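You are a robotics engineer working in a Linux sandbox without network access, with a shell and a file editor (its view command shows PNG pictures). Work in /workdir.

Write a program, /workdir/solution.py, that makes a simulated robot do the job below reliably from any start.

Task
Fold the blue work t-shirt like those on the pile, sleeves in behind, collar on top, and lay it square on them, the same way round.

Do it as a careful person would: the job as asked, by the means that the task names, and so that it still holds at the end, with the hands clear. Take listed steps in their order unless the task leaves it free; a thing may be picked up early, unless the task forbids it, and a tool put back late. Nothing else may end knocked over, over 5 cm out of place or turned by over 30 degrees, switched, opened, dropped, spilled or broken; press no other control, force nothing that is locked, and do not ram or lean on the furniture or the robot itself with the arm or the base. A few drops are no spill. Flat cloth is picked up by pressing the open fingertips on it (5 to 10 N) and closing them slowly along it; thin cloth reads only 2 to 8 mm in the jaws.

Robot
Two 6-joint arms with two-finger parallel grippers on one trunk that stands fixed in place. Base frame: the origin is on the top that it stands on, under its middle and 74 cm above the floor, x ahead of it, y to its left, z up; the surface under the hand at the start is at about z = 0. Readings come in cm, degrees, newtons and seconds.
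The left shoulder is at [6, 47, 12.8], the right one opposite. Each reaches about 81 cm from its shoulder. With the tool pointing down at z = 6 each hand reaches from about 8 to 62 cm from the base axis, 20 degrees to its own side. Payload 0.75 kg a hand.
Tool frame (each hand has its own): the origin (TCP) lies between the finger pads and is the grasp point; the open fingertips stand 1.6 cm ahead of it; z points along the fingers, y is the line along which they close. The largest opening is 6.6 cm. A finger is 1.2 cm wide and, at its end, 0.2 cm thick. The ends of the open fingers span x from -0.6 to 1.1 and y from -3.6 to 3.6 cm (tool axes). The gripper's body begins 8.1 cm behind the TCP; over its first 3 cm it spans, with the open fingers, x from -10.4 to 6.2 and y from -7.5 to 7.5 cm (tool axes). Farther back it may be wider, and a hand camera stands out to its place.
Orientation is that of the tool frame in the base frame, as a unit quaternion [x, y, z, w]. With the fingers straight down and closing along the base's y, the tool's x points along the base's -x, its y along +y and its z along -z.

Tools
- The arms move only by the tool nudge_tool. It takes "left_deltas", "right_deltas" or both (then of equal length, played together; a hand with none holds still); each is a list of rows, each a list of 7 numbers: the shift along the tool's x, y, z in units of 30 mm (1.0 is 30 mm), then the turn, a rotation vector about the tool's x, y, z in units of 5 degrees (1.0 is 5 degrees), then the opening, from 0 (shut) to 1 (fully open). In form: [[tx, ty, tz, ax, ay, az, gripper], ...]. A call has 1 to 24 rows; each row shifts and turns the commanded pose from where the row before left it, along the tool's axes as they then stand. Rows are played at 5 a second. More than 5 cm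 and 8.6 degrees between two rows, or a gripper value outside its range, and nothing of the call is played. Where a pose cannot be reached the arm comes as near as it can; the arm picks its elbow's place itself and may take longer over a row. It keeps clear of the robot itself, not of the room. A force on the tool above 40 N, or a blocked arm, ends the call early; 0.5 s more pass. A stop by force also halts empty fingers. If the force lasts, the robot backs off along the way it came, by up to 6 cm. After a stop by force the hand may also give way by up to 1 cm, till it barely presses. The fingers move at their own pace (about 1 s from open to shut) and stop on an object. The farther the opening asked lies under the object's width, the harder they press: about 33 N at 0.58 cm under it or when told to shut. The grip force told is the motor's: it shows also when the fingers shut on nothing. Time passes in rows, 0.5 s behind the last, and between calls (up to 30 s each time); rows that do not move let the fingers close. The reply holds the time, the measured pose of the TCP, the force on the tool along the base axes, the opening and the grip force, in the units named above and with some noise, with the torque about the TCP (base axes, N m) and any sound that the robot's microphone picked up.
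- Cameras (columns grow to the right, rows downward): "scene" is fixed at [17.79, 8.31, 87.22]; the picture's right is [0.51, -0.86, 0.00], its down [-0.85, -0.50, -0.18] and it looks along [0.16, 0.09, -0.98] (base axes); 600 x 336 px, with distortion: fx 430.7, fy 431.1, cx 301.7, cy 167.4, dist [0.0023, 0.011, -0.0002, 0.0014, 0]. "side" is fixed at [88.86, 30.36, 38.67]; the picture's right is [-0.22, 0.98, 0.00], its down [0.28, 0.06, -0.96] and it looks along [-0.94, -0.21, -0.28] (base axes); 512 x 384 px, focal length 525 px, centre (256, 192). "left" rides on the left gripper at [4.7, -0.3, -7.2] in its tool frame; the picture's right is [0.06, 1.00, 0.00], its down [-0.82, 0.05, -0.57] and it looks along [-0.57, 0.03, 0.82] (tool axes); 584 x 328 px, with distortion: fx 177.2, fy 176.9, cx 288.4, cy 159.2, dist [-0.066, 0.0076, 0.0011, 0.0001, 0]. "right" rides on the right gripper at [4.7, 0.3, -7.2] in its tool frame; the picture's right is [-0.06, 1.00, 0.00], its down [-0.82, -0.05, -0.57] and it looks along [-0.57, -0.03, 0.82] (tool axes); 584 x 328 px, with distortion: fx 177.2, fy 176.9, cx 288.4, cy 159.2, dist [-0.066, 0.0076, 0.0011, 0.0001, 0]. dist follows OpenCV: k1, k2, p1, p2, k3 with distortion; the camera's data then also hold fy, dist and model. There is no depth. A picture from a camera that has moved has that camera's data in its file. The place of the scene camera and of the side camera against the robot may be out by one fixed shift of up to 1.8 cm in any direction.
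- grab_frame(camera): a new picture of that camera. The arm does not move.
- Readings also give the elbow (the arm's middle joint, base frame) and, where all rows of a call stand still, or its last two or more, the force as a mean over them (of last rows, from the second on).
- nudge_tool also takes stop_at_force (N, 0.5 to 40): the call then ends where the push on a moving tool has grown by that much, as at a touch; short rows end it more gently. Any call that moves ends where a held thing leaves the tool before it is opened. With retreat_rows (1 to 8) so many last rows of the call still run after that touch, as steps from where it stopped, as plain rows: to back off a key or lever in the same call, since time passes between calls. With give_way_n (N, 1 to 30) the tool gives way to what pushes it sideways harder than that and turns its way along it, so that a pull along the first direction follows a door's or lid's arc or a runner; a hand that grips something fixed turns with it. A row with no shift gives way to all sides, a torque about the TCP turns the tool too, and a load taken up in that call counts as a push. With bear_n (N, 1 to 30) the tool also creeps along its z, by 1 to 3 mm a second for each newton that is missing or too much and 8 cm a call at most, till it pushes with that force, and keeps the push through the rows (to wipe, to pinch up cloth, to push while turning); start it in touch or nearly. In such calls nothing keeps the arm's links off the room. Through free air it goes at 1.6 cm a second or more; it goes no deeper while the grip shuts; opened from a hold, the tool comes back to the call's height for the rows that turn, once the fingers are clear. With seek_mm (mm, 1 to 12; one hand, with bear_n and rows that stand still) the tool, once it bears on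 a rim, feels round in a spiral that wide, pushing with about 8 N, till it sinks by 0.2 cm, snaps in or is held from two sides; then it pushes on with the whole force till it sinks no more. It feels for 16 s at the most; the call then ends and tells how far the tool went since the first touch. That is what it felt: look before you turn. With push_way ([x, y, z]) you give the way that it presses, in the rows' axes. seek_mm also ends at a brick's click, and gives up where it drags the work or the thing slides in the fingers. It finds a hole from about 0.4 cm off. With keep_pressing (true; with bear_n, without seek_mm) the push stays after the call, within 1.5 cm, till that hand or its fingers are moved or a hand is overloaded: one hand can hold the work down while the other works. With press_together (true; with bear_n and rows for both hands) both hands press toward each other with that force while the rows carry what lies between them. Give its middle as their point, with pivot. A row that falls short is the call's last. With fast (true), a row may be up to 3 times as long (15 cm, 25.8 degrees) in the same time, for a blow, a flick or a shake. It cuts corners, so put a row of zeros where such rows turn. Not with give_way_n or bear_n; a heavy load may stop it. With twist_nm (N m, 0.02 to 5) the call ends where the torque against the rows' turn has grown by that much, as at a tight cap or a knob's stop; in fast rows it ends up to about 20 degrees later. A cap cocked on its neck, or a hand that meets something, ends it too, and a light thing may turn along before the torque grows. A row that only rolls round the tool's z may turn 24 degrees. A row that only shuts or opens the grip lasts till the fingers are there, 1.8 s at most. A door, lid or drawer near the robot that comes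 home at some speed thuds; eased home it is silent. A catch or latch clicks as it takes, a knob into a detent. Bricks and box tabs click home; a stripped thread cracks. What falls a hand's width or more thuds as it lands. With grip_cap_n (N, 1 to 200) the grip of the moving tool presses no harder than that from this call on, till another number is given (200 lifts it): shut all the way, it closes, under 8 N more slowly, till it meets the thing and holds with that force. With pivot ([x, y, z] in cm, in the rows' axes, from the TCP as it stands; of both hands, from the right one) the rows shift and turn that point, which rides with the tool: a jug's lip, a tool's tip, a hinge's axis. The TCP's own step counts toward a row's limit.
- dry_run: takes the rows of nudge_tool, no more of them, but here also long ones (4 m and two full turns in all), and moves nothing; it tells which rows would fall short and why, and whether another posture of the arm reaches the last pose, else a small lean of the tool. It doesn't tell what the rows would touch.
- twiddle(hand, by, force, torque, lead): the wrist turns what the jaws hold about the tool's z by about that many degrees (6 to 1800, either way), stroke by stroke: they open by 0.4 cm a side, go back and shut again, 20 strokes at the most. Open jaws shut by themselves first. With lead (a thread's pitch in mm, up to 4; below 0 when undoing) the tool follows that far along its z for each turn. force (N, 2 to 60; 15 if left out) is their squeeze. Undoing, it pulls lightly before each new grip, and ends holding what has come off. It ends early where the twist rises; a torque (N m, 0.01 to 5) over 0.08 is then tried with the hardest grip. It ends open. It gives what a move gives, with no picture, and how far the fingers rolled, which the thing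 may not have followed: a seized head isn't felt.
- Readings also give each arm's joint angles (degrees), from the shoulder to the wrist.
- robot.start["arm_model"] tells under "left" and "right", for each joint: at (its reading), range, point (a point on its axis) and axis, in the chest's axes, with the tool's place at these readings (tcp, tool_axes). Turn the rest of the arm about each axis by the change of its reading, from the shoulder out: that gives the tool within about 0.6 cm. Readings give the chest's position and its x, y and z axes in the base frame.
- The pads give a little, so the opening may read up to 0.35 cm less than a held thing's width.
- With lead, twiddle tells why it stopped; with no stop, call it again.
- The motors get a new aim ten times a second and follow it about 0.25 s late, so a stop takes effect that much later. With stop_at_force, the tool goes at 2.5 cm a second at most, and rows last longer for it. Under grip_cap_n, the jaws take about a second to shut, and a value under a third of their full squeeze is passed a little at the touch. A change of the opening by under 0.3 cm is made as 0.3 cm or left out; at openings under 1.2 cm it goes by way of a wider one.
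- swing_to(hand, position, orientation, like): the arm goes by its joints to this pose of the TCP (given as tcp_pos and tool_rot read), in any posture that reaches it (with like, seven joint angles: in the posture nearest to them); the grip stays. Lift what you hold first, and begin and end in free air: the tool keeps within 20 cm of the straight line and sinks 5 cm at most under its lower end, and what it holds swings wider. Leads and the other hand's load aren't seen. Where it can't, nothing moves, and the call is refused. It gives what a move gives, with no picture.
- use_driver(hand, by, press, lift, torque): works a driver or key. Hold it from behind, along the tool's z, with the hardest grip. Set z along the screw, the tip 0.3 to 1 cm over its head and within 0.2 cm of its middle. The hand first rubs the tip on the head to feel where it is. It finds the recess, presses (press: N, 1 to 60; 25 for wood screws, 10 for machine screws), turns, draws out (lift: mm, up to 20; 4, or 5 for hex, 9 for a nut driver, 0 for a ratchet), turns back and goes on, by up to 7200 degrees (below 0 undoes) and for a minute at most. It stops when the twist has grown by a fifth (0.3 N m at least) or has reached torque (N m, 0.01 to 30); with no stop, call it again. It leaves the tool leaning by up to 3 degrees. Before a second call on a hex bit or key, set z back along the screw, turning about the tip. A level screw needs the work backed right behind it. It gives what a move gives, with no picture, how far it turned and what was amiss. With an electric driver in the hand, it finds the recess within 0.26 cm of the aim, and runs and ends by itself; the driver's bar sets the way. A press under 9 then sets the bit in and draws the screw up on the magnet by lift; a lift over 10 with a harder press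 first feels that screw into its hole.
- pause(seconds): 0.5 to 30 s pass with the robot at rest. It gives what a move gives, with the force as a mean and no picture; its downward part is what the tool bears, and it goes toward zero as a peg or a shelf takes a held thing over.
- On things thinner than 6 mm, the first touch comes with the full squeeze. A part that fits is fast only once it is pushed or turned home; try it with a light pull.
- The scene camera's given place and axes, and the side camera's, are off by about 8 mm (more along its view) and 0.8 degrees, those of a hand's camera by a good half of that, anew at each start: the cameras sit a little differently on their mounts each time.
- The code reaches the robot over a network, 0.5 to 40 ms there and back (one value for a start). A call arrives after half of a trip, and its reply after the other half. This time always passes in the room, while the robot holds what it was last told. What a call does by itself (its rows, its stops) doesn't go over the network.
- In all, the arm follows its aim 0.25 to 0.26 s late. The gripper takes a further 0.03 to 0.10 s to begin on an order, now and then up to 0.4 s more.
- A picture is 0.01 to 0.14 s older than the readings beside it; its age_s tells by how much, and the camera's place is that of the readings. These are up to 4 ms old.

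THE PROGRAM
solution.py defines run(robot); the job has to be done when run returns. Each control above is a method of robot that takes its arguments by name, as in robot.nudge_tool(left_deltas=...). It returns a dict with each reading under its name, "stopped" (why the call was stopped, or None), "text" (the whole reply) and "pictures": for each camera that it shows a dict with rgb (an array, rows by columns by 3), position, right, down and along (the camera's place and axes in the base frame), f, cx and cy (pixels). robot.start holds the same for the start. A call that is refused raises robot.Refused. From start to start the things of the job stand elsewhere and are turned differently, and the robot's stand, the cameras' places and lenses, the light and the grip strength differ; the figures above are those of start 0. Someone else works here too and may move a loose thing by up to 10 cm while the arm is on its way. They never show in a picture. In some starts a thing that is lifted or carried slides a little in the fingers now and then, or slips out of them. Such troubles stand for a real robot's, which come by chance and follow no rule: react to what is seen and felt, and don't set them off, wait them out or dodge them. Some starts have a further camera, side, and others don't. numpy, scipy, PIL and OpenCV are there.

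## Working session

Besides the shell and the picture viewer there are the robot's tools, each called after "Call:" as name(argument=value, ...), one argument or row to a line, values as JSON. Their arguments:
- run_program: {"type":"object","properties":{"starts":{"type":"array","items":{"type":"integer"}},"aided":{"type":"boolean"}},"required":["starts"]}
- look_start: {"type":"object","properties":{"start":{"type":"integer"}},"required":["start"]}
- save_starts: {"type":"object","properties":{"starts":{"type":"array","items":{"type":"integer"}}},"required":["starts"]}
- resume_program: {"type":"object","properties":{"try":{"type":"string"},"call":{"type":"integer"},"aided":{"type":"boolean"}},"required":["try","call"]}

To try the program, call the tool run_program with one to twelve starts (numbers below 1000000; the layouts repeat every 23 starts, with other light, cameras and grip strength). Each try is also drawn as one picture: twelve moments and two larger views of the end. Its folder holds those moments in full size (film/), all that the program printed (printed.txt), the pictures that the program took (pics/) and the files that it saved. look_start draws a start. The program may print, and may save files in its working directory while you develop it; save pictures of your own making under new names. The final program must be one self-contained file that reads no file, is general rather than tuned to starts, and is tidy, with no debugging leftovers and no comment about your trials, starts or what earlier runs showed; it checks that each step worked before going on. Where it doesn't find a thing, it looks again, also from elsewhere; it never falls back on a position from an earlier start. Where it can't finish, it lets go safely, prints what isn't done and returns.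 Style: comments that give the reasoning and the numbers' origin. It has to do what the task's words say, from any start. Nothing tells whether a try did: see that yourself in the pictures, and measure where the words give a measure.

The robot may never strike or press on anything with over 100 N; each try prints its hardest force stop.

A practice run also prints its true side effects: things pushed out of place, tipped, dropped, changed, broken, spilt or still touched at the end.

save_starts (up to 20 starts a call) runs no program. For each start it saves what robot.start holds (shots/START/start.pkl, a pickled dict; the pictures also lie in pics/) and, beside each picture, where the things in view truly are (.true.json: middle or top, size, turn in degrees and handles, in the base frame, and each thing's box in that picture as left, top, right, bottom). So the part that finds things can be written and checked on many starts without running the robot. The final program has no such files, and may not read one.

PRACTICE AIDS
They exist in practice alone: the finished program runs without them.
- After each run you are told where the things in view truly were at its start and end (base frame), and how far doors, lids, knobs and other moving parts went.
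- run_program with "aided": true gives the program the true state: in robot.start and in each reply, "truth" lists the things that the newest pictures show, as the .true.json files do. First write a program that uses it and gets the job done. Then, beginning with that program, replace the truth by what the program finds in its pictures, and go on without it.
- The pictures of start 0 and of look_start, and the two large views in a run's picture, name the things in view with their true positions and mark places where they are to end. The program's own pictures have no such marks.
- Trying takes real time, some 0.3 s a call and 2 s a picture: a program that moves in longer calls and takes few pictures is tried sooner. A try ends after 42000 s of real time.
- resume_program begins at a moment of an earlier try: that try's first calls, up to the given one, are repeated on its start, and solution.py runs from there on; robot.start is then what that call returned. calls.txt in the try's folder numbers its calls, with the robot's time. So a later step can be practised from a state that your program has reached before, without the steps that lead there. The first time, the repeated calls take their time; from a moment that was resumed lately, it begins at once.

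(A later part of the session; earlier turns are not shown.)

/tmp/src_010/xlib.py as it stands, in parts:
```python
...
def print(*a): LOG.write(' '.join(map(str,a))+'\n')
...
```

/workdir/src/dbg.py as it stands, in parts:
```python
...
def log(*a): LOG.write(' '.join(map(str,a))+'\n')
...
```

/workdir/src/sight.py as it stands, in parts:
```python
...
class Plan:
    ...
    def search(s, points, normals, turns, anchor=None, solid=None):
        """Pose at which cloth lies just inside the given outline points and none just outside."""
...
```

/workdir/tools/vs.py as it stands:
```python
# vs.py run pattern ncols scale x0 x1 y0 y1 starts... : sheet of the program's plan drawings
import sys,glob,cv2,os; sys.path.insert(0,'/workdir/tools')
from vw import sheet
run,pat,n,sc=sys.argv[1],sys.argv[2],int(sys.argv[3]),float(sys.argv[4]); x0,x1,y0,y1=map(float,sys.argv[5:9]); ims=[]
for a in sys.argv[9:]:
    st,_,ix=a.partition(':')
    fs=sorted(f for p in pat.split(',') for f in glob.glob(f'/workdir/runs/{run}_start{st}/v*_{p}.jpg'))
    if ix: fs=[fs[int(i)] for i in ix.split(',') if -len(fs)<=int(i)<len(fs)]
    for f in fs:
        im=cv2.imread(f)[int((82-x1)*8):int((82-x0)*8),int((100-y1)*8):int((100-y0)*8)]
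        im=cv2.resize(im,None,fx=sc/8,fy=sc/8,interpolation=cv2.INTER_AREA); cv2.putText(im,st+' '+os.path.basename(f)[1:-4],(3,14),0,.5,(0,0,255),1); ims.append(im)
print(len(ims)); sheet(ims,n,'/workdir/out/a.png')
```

View /workdir/out/a.png

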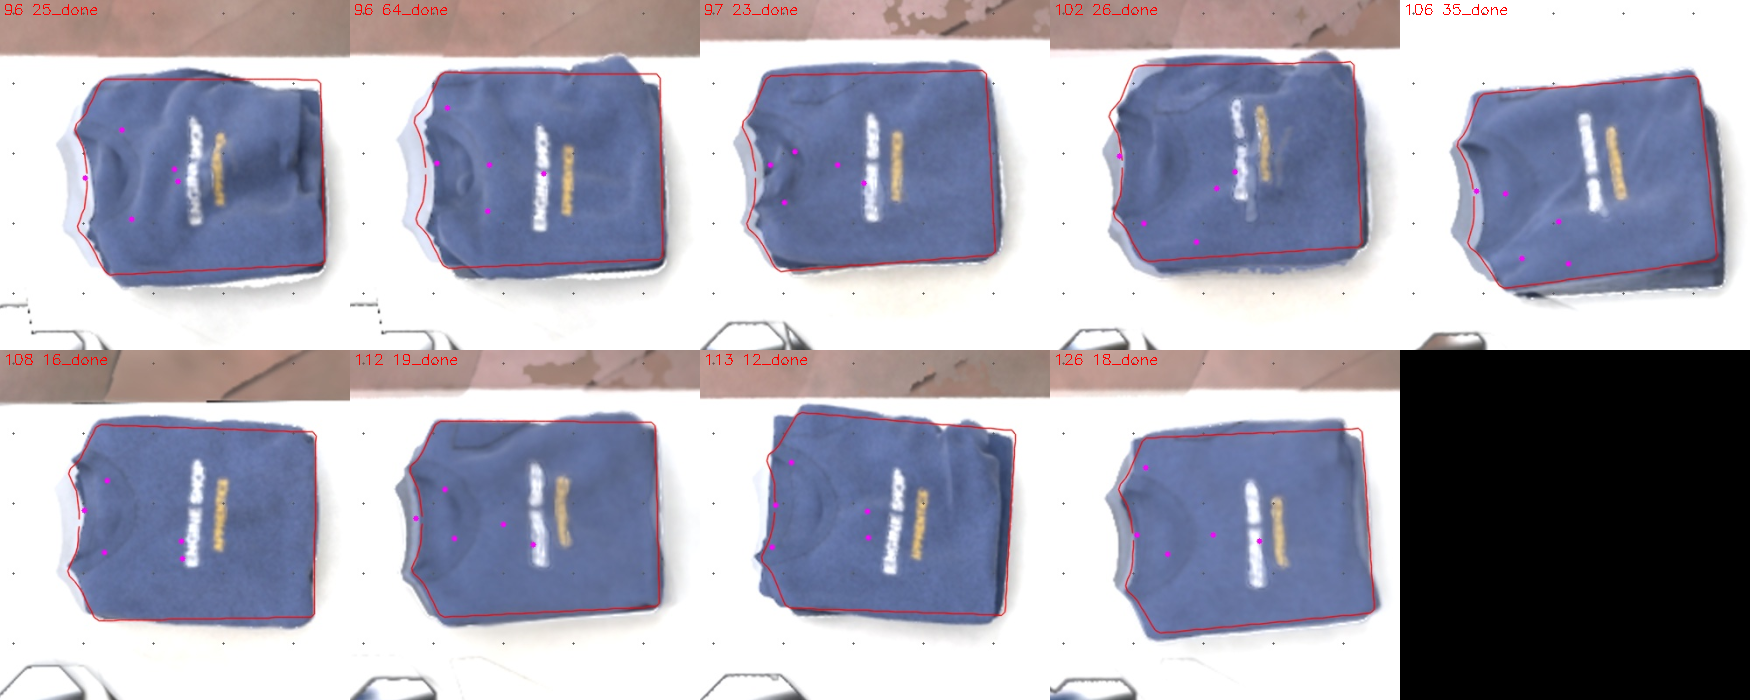

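View /workdir/out/b.png

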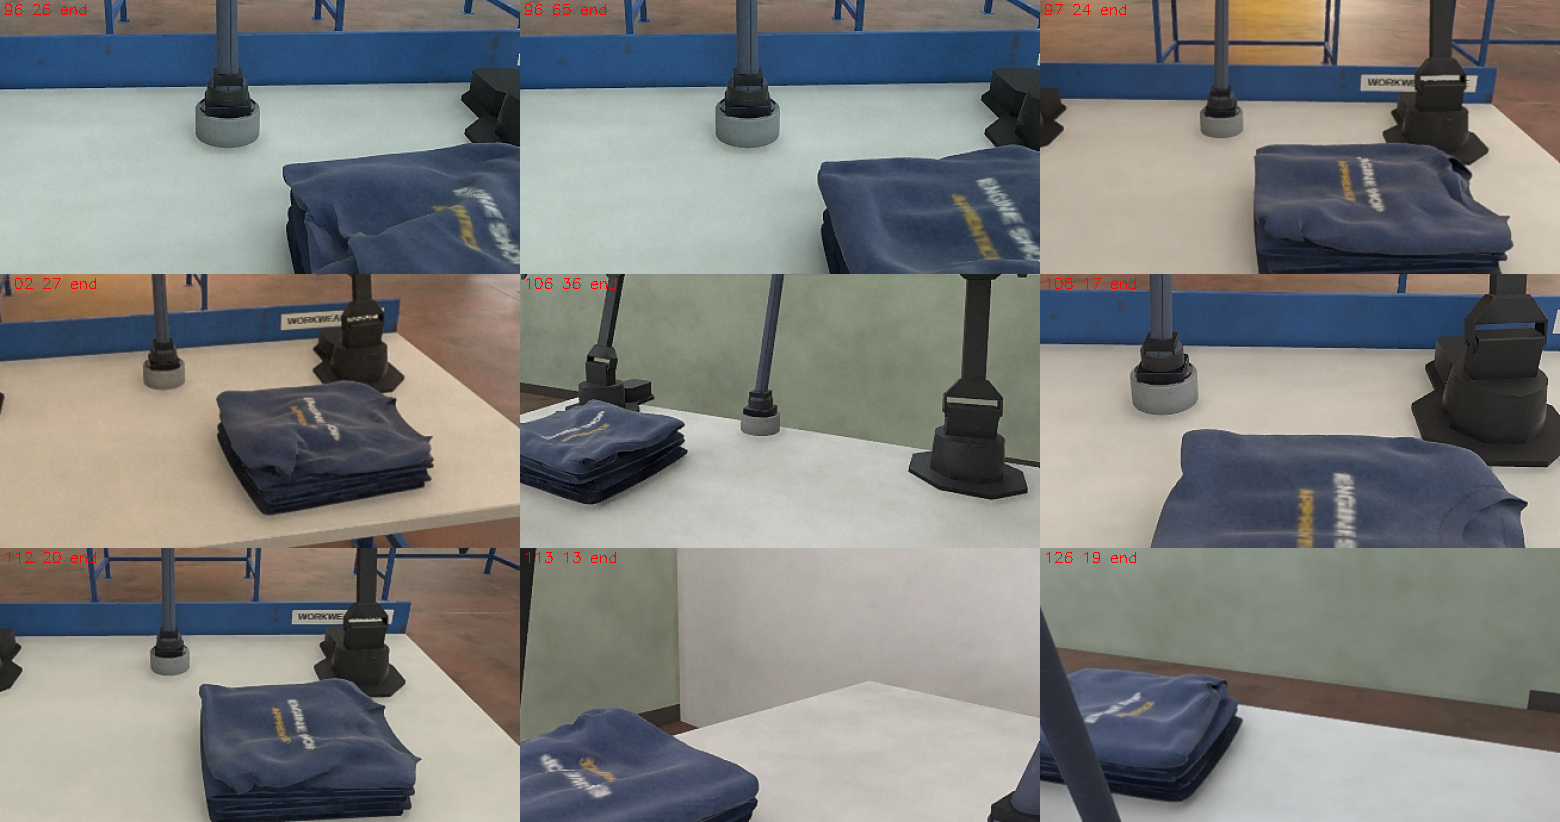

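```bash
cd /workdir; python tools/vs.py 028 laid,other 6 3.6 0 75 -48 48 98 100 130 111; for s in 100 130; do grep -B9 -A3 "pinch is empty" keep/028_start$s/log.txt | cut -c1-260; echo; done; grep -h "# table" keep/028_start{98,100,130,111}/log.txt
```

```text
44
  # ink 17.0625 0.6
t=647.7 w=6502 n=5 P[49.7, 25.0, 3.5, -31.1] t0 e[0.2, 0.0, 0.3] F[0.0, -1.0, 4.0] o0.4 N[49.7, -29.2, 3.5, 26.4] t0 e[-0.0, 0.2, 0.5] F[-2.0, -0.0, 2.0] o0.5
t=649.6 w=6521 n=7 P[49.7, 25.0, 15.5, -31.1] t0 e[0.1, 0.1, -1.8] F[2.0, -2.0, -6.0] o3.0 N[49.7, -29.2, 15.5, 26.4] t0 e[-0.3, 0.1, -1.2] F[2.0, 0.0, -6.0] o3.0
t=653.4 w=6527 n=15 P[51.5, 19.9, 1.0, -53.4] t0 e[-0.6, -1.1, 0.6] F[-18.0, 7.0, 12.0] o0.0 N[47.8, -1.2, 1.1, 83.6] t15 e[-0.5, 0.8, 0.9] F[6.0, 8.0, 8.0] o0.0
t=654.9 w=6528 n=5 P[51.5, 19.9, 3.0, -53.4] t0 e[0.0, 0.2, -0.9] F[-7.0, 5.0, -3.0] o3.0 N[47.7, -1.7, 3.1, 83.6] t15 e[-0.0, 0.3, -1.0] F[20.0, 20.0, -2.0] o3.0
t=659.1 w=6531 n=12 P[51.5, 19.9, 0.8, -53.4] t0 e[-0.6, -1.1, 0.8] F[-1.0, -2.0, 17.0] o0.0 N[47.8, -1.2, 0.9, 83.6] t15 e[-0.5, 0.7, 1.1] F[-18.0, -17.0, 4.0] o0.0
t=660.6 w=6531 n=5 P[51.5, 19.9, 2.8, -53.4] t0 e[0.1, 0.1, -0.8] F[-9.0, 5.0, -2.0] o3.0 N[47.7, -1.7, 2.9, 83.6] t15 e[0.0, 0.4, -0.8] F[18.0, 20.0, -1.0] o3.0
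t=664.7 w=6534 n=12 P[51.5, 19.9, 0.7, -53.4] t0 e[-0.7, -1.4, 1.0] F[-10.0, 3.0, 16.0] o0.0 N[47.8, -1.2, 0.8, 83.6] t15 e[-0.6, 0.9, 1.3] F[-19.0, -17.0, 7.0] o0.0
t=666.2 w=6535 n=5 P[51.5, 19.9, 2.7, -53.4] t0 e[-0.1, -0.0, -0.7] F[-9.0, 5.0, -1.0] o3.0 N[47.7, -1.7, 2.7, 83.6] t15 e[-0.0, 0.5, -0.6] F[19.0, 20.0, -1.0] o2.98
STOPPED the pinch is empty 

  # ink 8.3125 0.6
t=124.6 w=1561 n=5 P[49.6, 31.9, 3.5, -25.4] t0 e[-0.1, -0.2, 0.7] F[1.0, -1.0, 4.0] o0.31 N[49.6, -25.9, 3.5, 32.0] t0 e[0.4, -0.0, 0.3] F[2.0, 1.0, 5.0] o0.31
t=126.6 w=1618 n=7 P[49.6, 31.9, 15.5, -25.4] t0 e[-0.2, -0.2, -1.4] F[3.0, -1.0, -6.0] o2.92 N[49.6, -25.9, 15.5, 32.0] t0 e[-0.3, -0.3, -1.6] F[0.0, 0.0, -6.0] o2.99
t=131.2 w=1648 n=15 P[43.4, 33.6, 1.0, -69.4] t0 e[-0.4, -0.4, 0.6] F[-6.0, 0.0, 15.0] o0.0 N[40.4, -22.2, 1.0, 35.4] t0 e[-0.9, 1.9, 0.7] F[-6.0, 5.0, 11.0] o0.0
t=132.7 w=1649 n=5 P[43.4, 33.6, 3.0, -69.4] t0 e[-0.6, 0.2, -0.9] F[2.0, -1.0, -7.0] o2.99 N[40.4, -22.2, 3.0, 35.4] t0 e[-0.2, -0.5, -1.2] F[2.0, 1.0, -8.0] o2.99
t=136.9 w=1652 n=12 P[43.4, 33.6, 0.8, -69.4] t0 e[-0.3, -0.4, 0.8] F[-2.0, 0.0, 12.0] o0.0 N[40.4, -22.2, 0.8, 35.4] t0 e[-0.9, 1.9, 0.9] F[-6.0, 4.0, 12.0] o0.0
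t=138.4 w=1653 n=5 P[43.4, 33.6, 2.8, -69.4] t0 e[-0.6, 0.3, -0.7] F[2.0, -3.0, -7.0] o2.99 N[40.4, -22.2, 2.8, 35.4] t0 e[-0.2, -0.4, -0.9] F[-2.0, -0.0, -7.0] o2.99
t=142.5 w=1657 n=12 P[43.4, 33.6, 0.7, -69.4] t0 e[-0.5, -0.5, 0.9] F[-12.0, 2.0, 20.0] o0.0 N[40.4, -22.2, 0.7, 35.4] t0 e[-1.1, 2.0, 1.0] F[-7.0, 7.0, 16.0] o0.0
t=144.0 w=1658 n=5 P[43.4, 33.6, 2.7, -69.4] t0 e[-0.4, 0.2, -0.8] F[1.0, 0.0, -8.0] o2.99 N[40.4, -22.2, 2.7, 35.4] t0 e[-0.1, -0.4, -0.8] F[-3.0, -3.0, -4.0] o2.99
STOPPED the pinch is empty 
t=145.6 w=1659 n=5 P[43.4, 33.6, 6.7, -69.4] t0 e[-0.5, 0.2, -0.9] F[1.0, 0.0, -7.0] o2.99
t=147.3 w=1660 n=6 P[30.0, 50.0, 40.0, -90.0] t4 e[0.3, 0.3, -0.3] F[2.0, -1.0, -4.0] o6.6
t=148.9 w=1662 n=5 N[40.4, -22.2, 6.6, 35.4] t0 e[-0.0, -0.3, -1.2] F[-0.0, 1.0, -7.0] o2.99

  # table [54.4, nan, nan, 54.9] pile [30.1, 70.0, 84.2] 1.0 [(11, 2), (6, 1), (5, 2), (5, 1), (1, 2)]
  # table [54.7, 23.6, 64.9, nan] pile [28.1, 15.7, 82.5] 1.0 [(11, 2), (7, 2), (7, 1), (4, 2), (4, 1)]
  # table [54.6, 23.5, 64.6, nan] pile [29.9, 16.5, 98.8] 1.0 [(10, 2), (7, 3), (7, 1), (4, 2), (5, 1)]
  # table [72.2, 4.9, nan, 64.9] pile [27.4, -17.4, -92.2] 1.0 [(10, 2), (7, 2), (5, 2), (5, 1), (5, 2)]
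```

View /workdir/out/a.png

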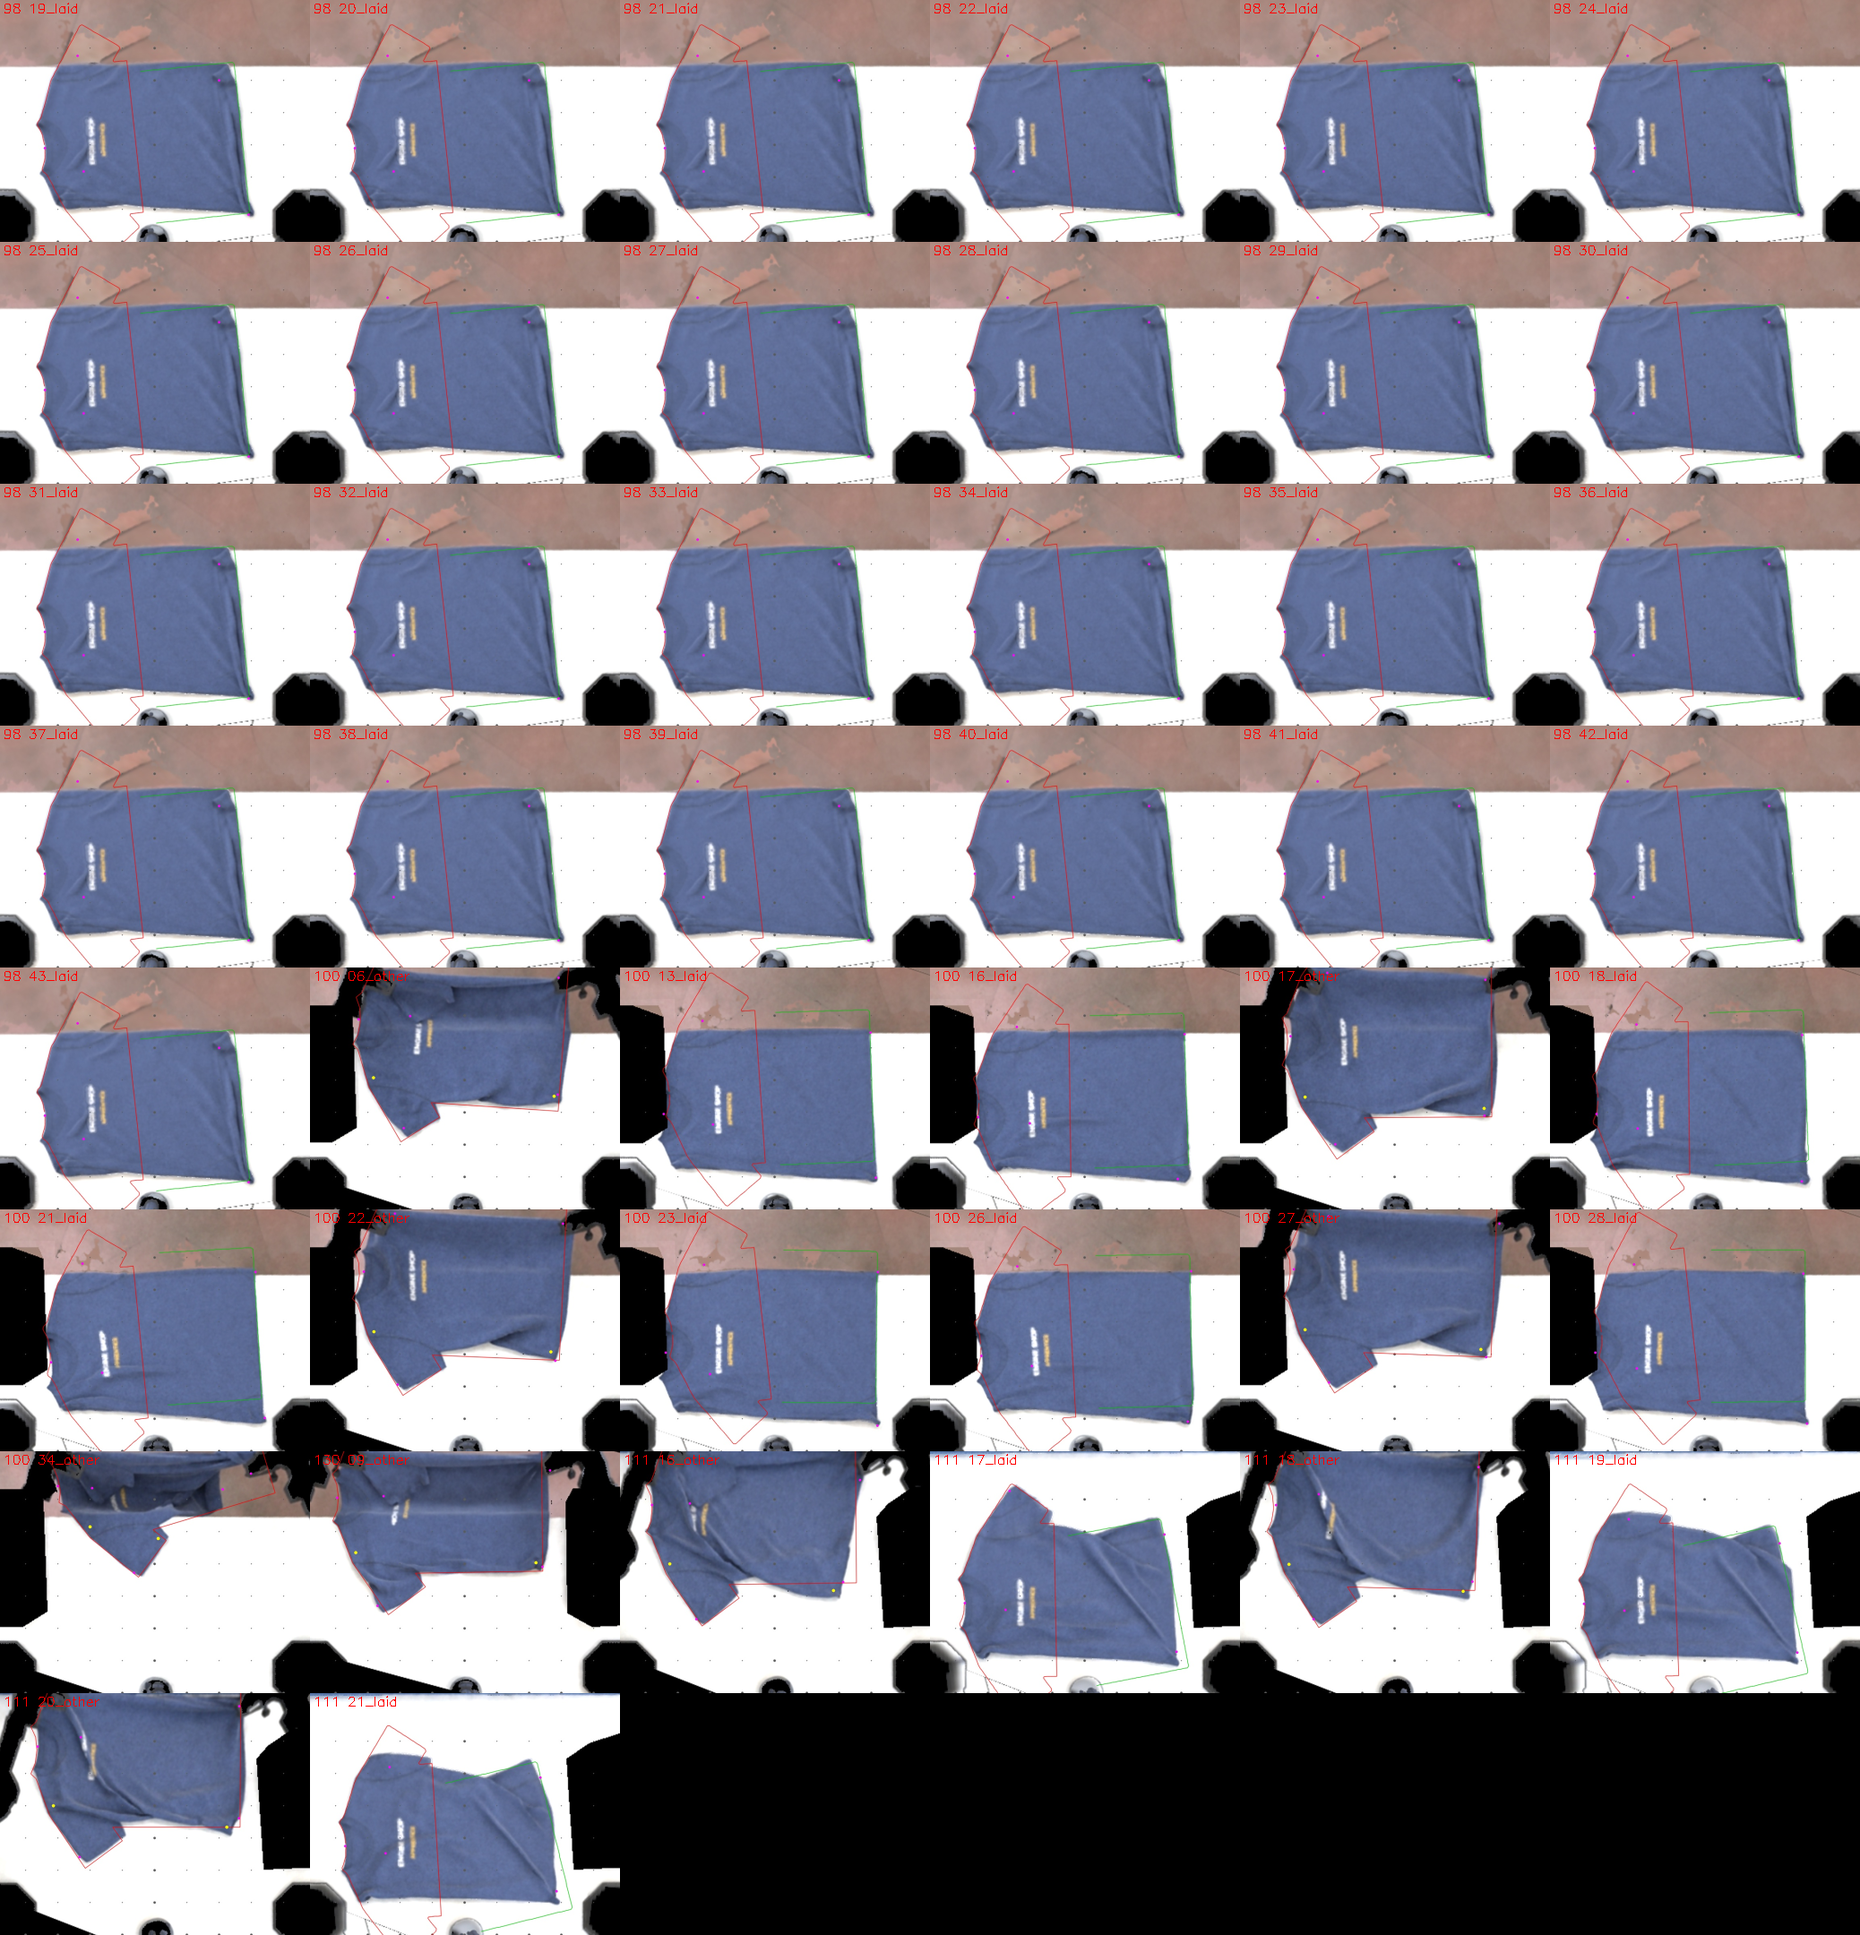

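```bash
cd /workdir; python tools/vs.py 028 tail,lobe1,sleeve,heap 10 2.2 0 80 -45 45 111; grep -E "# (span|truth)" keep/028_start111/log.txt | sed -n 20,70p | sed -E "s/'centre'.*'own_corners'//; s/'lies_open.*//" | cut -c1-150 | awk '/span/{print; next} {print}' | tail -24
```

```text
37
  # span 68.9
  # truth {: [[41.6, 25.0, 0.4], [62.8, 37.0, 0.2], [38.8, 4.2, 0.1], [53.0, -25.7, 1.6]], 'neck': [57.0, -23.0, 0.2], 
  # truth {: [[41.7, 25.0, 0.4], [49.2, 31.7, 0.7], [38.8, 4.2, 0.1], [49.5, -24.9, 0.9]], 'neck': [56.3, -22.4, 0.2], 
  # truth {: [[29.9, -34.9, 32.5], [25.5, -38.7, 8.4], [30.0, -41.9, 47.3], [40.8, -37.9, 8.3]], 'neck': [32.5, -48.0, 11.8], 
  # truth {: [[29.2, -22.9, 17.5], [22.3, -23.8, 0.7], [30.2, -31.1, 33.4], [36.8, -13.7, 2.7]], 'neck': [33.4, -25.3, 0.5], 
  # span 50.9
  # truth {: [[30.8, 38.6, 20.2], [31.5, 41.6, 39.1], [27.6, 22.7, 4.6], [42.6, 23.9, 0.1]], 'neck': [30.3, 28.7, 0.7], 
  # truth {: [[28.0, 18.7, 7.8], [29.1, 27.8, 24.5], [25.1, -6.9, 3.8], [38.1, 4.0, 0.1]], 'neck': [20.4, 2.7, 0.2], 
  # span 56.0
  # truth {: [[32.0, -37.3, 20.4], [35.0, -34.2, 5.1], [33.2, -39.4, 47.0], [38.7, -48.7, 16.5]], 'neck': [26.6, -42.3, 13.6], 
  # truth {: [[28.7, -25.4, 5.4], [27.6, -6.7, 0.2], [32.6, -28.7, 32.9], [38.6, -27.6, 0.8]], 'neck': [25.3, -28.4, 0.6], 
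  # span 55.9
  # truth {: [[33.7, 42.7, 21.1], [31.5, 41.3, 39.9], [36.6, 19.5, 4.2], [39.9, 19.3, 0.8]], 'neck': [29.3, 30.1, 0.2], 
  # truth {: [[30.9, 20.3, 6.8], [30.0, 27.7, 24.1], [29.6, -9.0, 3.7], [36.4, -2.7, 0.6]], 'neck': [22.9, -1.3, 0.2], 
  # span 60.3
  # truth {: [[27.6, -36.5, 13.9], [35.4, -25.8, 0.6], [34.0, -37.0, 7.0], [39.9, -46.4, 26.7]], 'neck': [32.6, -43.7, 10.2], 
  # truth {: [[24.0, -16.3, 3.6], [29.5, 3.7, 0.2], [31.8, -13.7, 0.9], [40.6, -32.8, 11.0]], 'neck': [34.2, -22.4, 0.4], 
  # span 60.1
  # truth {: [[31.6, 36.4, 13.5], [32.7, 39.2, 45.2], [32.1, 29.3, 6.2], [39.6, 17.5, 1.2]], 'neck': [25.4, 26.4, 0.8], 
  # truth {: [[26.6, 14.0, 1.1], [34.0, 29.8, 31.3], [29.1, 4.1, 4.5], [40.4, 1.9, 0.1]], 'neck': [23.3, -3.6, 1.0], 
  # span 60.4
  # truth {: [[38.5, -32.6, 7.8], [41.0, -29.2, 2.9], [39.0, -31.5, 30.8], [26.1, -46.6, 30.9]], 'neck': [26.8, -41.3, 37.5], 
  # truth {: [[38.2, -11.3, 0.8], [33.7, 0.6, 2.7], [32.0, -19.8, 14.5], [35.7, -36.7, 6.0]], 'neck': [30.5, -34.2, 22.9], 
  # span 64.7
```

View /workdir/out/a.png

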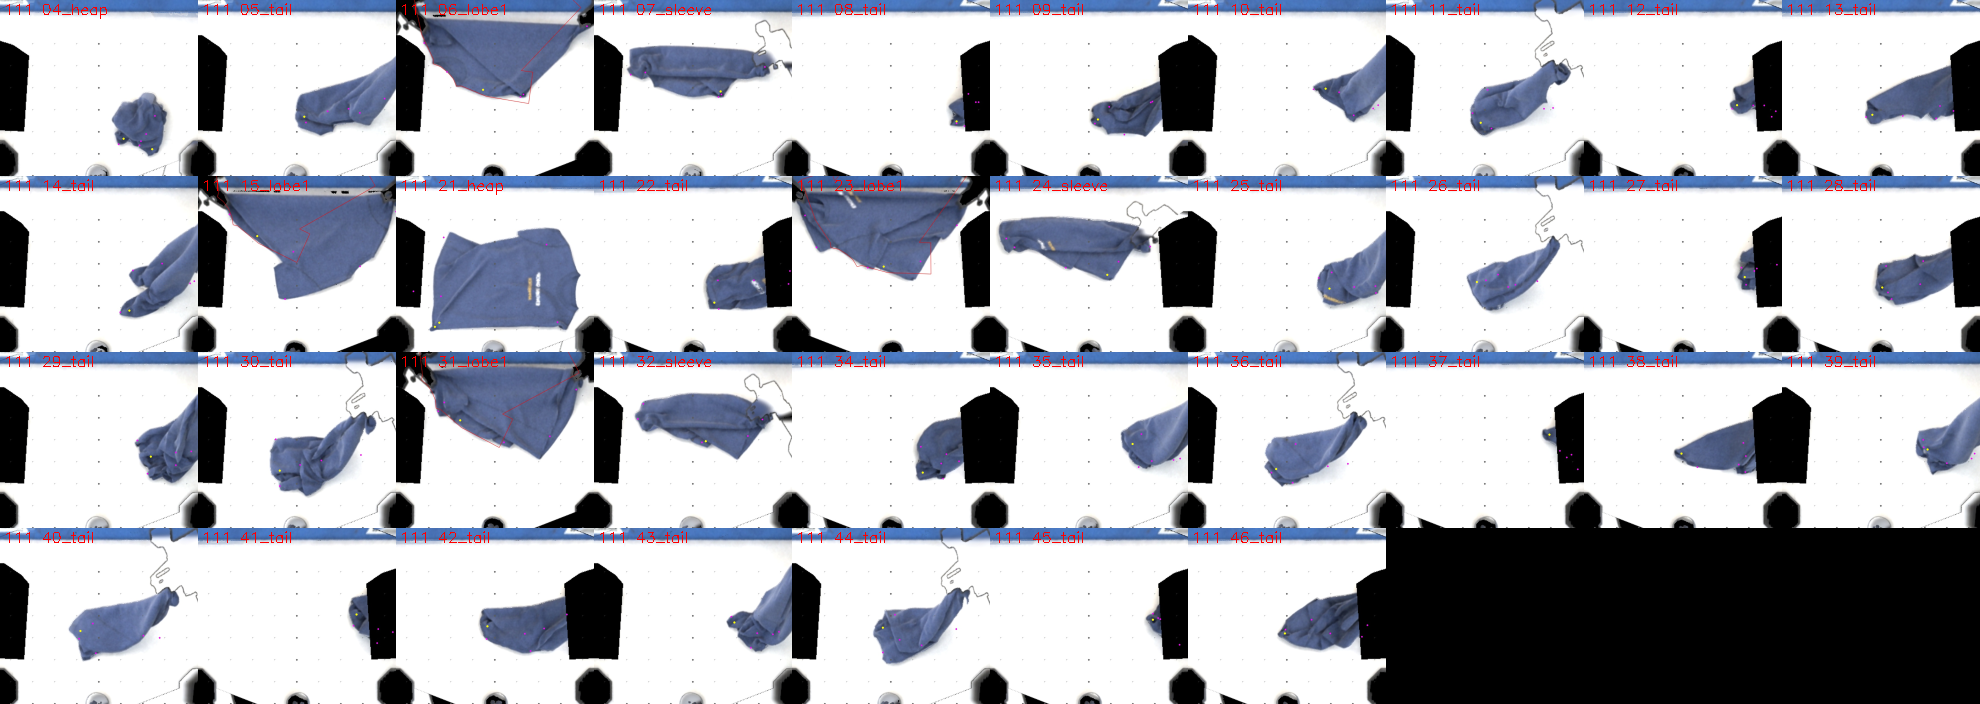

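```bash
cd /workdir; cat > tools/tl.py <<'E'
import glob,re,sys
for d in sorted(glob.glob('/workdir/keep/02[3458]_start*')):
    out=[];state=None;n=0;last=None
    for l in open(d+'/log.txt'):
        if re.search(r'# \d+ tail',l): n+=1; state='tail'
        elif l.startswith('t='): 
            last=l
        elif '# span' in l and state=='tail':
            o=re.findall(r' o([\d.]+)',last); out.append(f"{n}:N{o[1]}P{o[0]}>{float(l.split()[-1]):.0f}"); state=None;n=0
        elif re.search(r'# \d+ lobe\d.*share.: [1-9]',l) and out: out[-1]+='*'
        elif re.search(r'# \d+ (heap|sleeve)',l): out.append(l.split()[2][0].upper()); n=0
    print(d[14:].replace('start',''),' '.join(out))
E
python tools/tl.py | cut -c1-330
```

```text
023_103 H 1:N0.29P0.22>75 S 2:N0.32P0.4>47 2:N0.4P0.76>51 1:N0.68P0.32>75*
023_107 H 1:N0.32P0.26>75* 1:N0.26P0.35>75* 1:N0.38P0.32>75 S 1:N0.29P0.35>68 S 1:N0.29P0.42>76* 1:N0.32P0.32>76* 1:N0.32P0.42>76*
023_24 H 1:N0.37P0.37>70 S 1:N0.27P0.27>76* 1:N0.27P0.34>75 S 1:N0.27P0.27>76* 1:N0.2P0.31>75*
023_25 H 1:N0.27P0.35>75* 1:N0.27P0.55>73 S 1:N0.23P0.31>75* 1:N0.27P0.35>76*
023_27 H 1:N0.45P0.34>65 1:N0.34P0.42>68 S 1:N0.27P0.21>77*
023_28 H H 1:N0.53P0.53>65 1:N0.42P0.45>68 S 2:N0.32P0.32>76* 1:N0.32P0.17>76* 1:N0.38P0.28>75* 1:N0.38P0.21>76* 1:N0.28P0.32>76*
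023_29 H 1:N0.26P0.55>74 S 1:N0.26P0.32>75* 1:N0.29P0.49>75 S 1:N0.29P0.2>76* 1:N0.14P0.29>76* H 1:N0.41P0.41>74* 1:N0.32P0.49>69 S
023_36 H 1:N0.45P0.24>75 S 1:N0.33P0.24>75 S 1:N0.36P0.51>74 S 1:N0.27P0.36>75 S 2:N0.39P0.45>60 1:N0.42P0.66>74 S H 2:N0.21P0.33>64
023_37 H 1:N0.41P0.32>74*
023_39 H 1:N0.43P0.37>73 S 1:N0.28P0.43>76*
023_40 H 1:N0.29P0.22>75 S 1:N0.29P0.18>76* 1:N0.29P0.29>75*
023_41 H 1:N0.23P0.34>75* 1:N0.28P0.38>75 S 2:N0.4P0.37>51 1:N0.36P0.4>75*
024_46 H 1:N0.32P0.3>70 S 1:N0.32P0.39>69* H 2:N0.31P0.37>60 1:N0.35P0.34>74* H 1:N0.32P0.28>60 1:N0.28P0.36>73* 1:N0.19P0.24>75*
024_47 H 1:N0.46P0.38>70 S 1:N0.32P0.32>75*
024_48 H 1:N0.34P0.34>75* H 3:N0.37P0.27>64 1:N0.27P0.54>75 S 1:N0.22P0.35>76*
024_49 H 1:N0.31P0.43>75* 1:N0.23P0.27>75* 1:N0.31P0.59>74 S 1:N0.47P0.39>73 S 1:N0.31P0.43>74 S 2:N0.35P0.35>64 2:N0.31P0.55>65 1:N0.51P0.31>76*
024_50 H 1:N0.33P0.44>75 S 2:N0.3P0.44>56 2:N0.44P0.3>74* H 1:N0.41P0.63>75 S 1:N0.22P0.41>76* 1:N0.22P0.41>73 S 1:N0.18P0.15>76 S
024_51 H 1:N0.34P0.23>74 S 1:N0.42P0.49>70 S 2:N0.27P0.49>37 1:N0.42P0.27>75 S 1:N0.3P0.3>76* 1:N0.38P0.34>75 S 1:N0.23P0.34>76* H
024_52 H 1:N0.15P0.43>75* 1:N0.34P0.4>75* H 1:N0.47P0.47>73 S 1:N0.25P0.34>74 S 1:N0.19P0.4>76* 1:N0.28P0.25>76* H 1:N0.15P0.37>76 S 1:N0.15P0.4>76 S
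024_55 H 1:N0.52P0.37>70 S 1:N0.22P0.22>76* H 1:N0.26P0.37>75 S 2:N0.33P0.33>55
024_56 H 1:N0.32P0.41>74 S 1:N0.29P0.35>70 S 1:N0.29P0.35>75* H 1:N0.35P0.29>73*
024_58 H 1:N0.36P0.32>75*
024_60 H 1:N0.49P0.34>74*
024_62 H 1:N0.27P0.27>76* H 2:N0.32P0.31>74 S 1:N0.31P0.24>77* 1:N0.2P0.32>76*
025_69 H 3:N0.29P0.31>75*
025_70 H 1:N0.46P0.43>70 S 1:N0.35P0.35>75* H 1:N0.32P0.32>73 S 2:N0.46P0.35>64 1:N0.32P0.23>75 S
025_71 H 1:N0.34P0.36>74* H 1:N0.47P0.23>76*
025_72 H 1:N0.33P0.49>74 S 2:N0.29P0.43>64 1:N0.36P0.45>75*
025_73 H 1:N0.31P0.37>65 1:N0.34P0.28>69 1:N0.34P0.43>65 1:N0.4P0.25>73 S 1:N0.25P0.31>74 S 1:N0.31P0.31>74 S 1:N0.37P0.28>69 S 1:N0.15P0.25>74 S
025_76 H 1:N0.37P0.37>74 S 2:N0.4P0.44>69 S 1:N0.31P0.24>76*
025_78 H 1:N0.41P0.13>74 S 1:N0.3P0.36>76* H 1:N0.43P0.41>74*
025_81 H 1:N0.38P0.38>74*
025_82 H 2:N0.32P0.35>47 1:N0.35P0.32>74* H 1:N0.14P0.24>74 S 1:N0.32P0.28>76* 1:N0.28P0.38>76 S 1:N0.28P0.38>70 S
025_86 H 1:N0.23P0.43>75* H 2:N0.49P0.26>56 1:N0.26P0.36>75*
025_87 H 1:N0.32P0.33>74*
025_91 H 1:N0.34P0.4>74* H 1:N0.42P0.32>69 S 2:N0.38P0.36>68 S
028_100 H 1:N0.3P0.45>74* 2:N0.4P0.25>76 S 1:N0.23P0.35>76* H 1:N0.38P0.42>75* H 1:N0.35P0.3>75* H 1:N0.38P0.45>75* H 1:N0.33P0.3>75 S 1:N0.3P0.55>74*
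028_102 H 1:N0.23P0.3>75 S 1:N0.23P0.38>74 S 1:N0.3P0.3>76*
028_106 H 1:N0.38P0.35>74 S 1:N0.29P0.42>70 S 1:N0.32P0.32>74* 1:N0.29P0.45>70 S 1:N0.32P0.35>75 S 1:N0.32P0.32>65 1:N0.29P0.29>75*
028_108 H 1:N0.29P0.66>75 S 1:N0.34P0.39>76*
028_111 H 1:N0.3P0.41>75 S 2:N0.42P0.52>51 2:N0.36P0.46>56 2:N0.37P0.37>60 1:N0.35P0.28>75* H 1:N0.24P0.2>75 S 2:N0.23P0.25>56 2:N0.25P0.24>54 2:N0.2P0.3>69 S 1:N0.35P0.38>51 2:N0.34P0.32>56 2:N0.3P0.4>56 2:N0.35P0.24>60 2:N0.23P0.34>60 2:N0.31P0.42>60 2:N0.4P0.38>65
028_112 H 1:N0.26P0.42>74*
028_113 H 1:N0.36P0.36>75*
028_126 H 1:N0.34P0.42>70 S 1:N0.3P0.42>76*
028_130 H 1:N0.31P0.34>74 S 1:N0.31P0.34>75* H H H H H H H H H H H H H H H H H H H H H H H H
028_96 H 1:N0.35P0.3>74 S 1:N0.22P0.38>76* H 2:N0.4P0.4>64 1:N0.38P0.24>76* 2:N0.46P0.34>60 1:N0.3P0.37>75 S 2:N0.4P0.46>55 1:N0.42P0.45>75 S 1:N0.29P0.37>75*
028_97 H 1:N0.37P0.41>74 S 1:N0.51P0.2>75 S 1:N0.24P0.37>75*
028_98 H 1:N0.28P0.28>75 S 1:N0.3P0.44>74 S 1:N0.23P0.3>75 S 1:N0.18P0.55>75 S 1:N0.32P0.46>70 S 1:N0.21P0.3>76*
```

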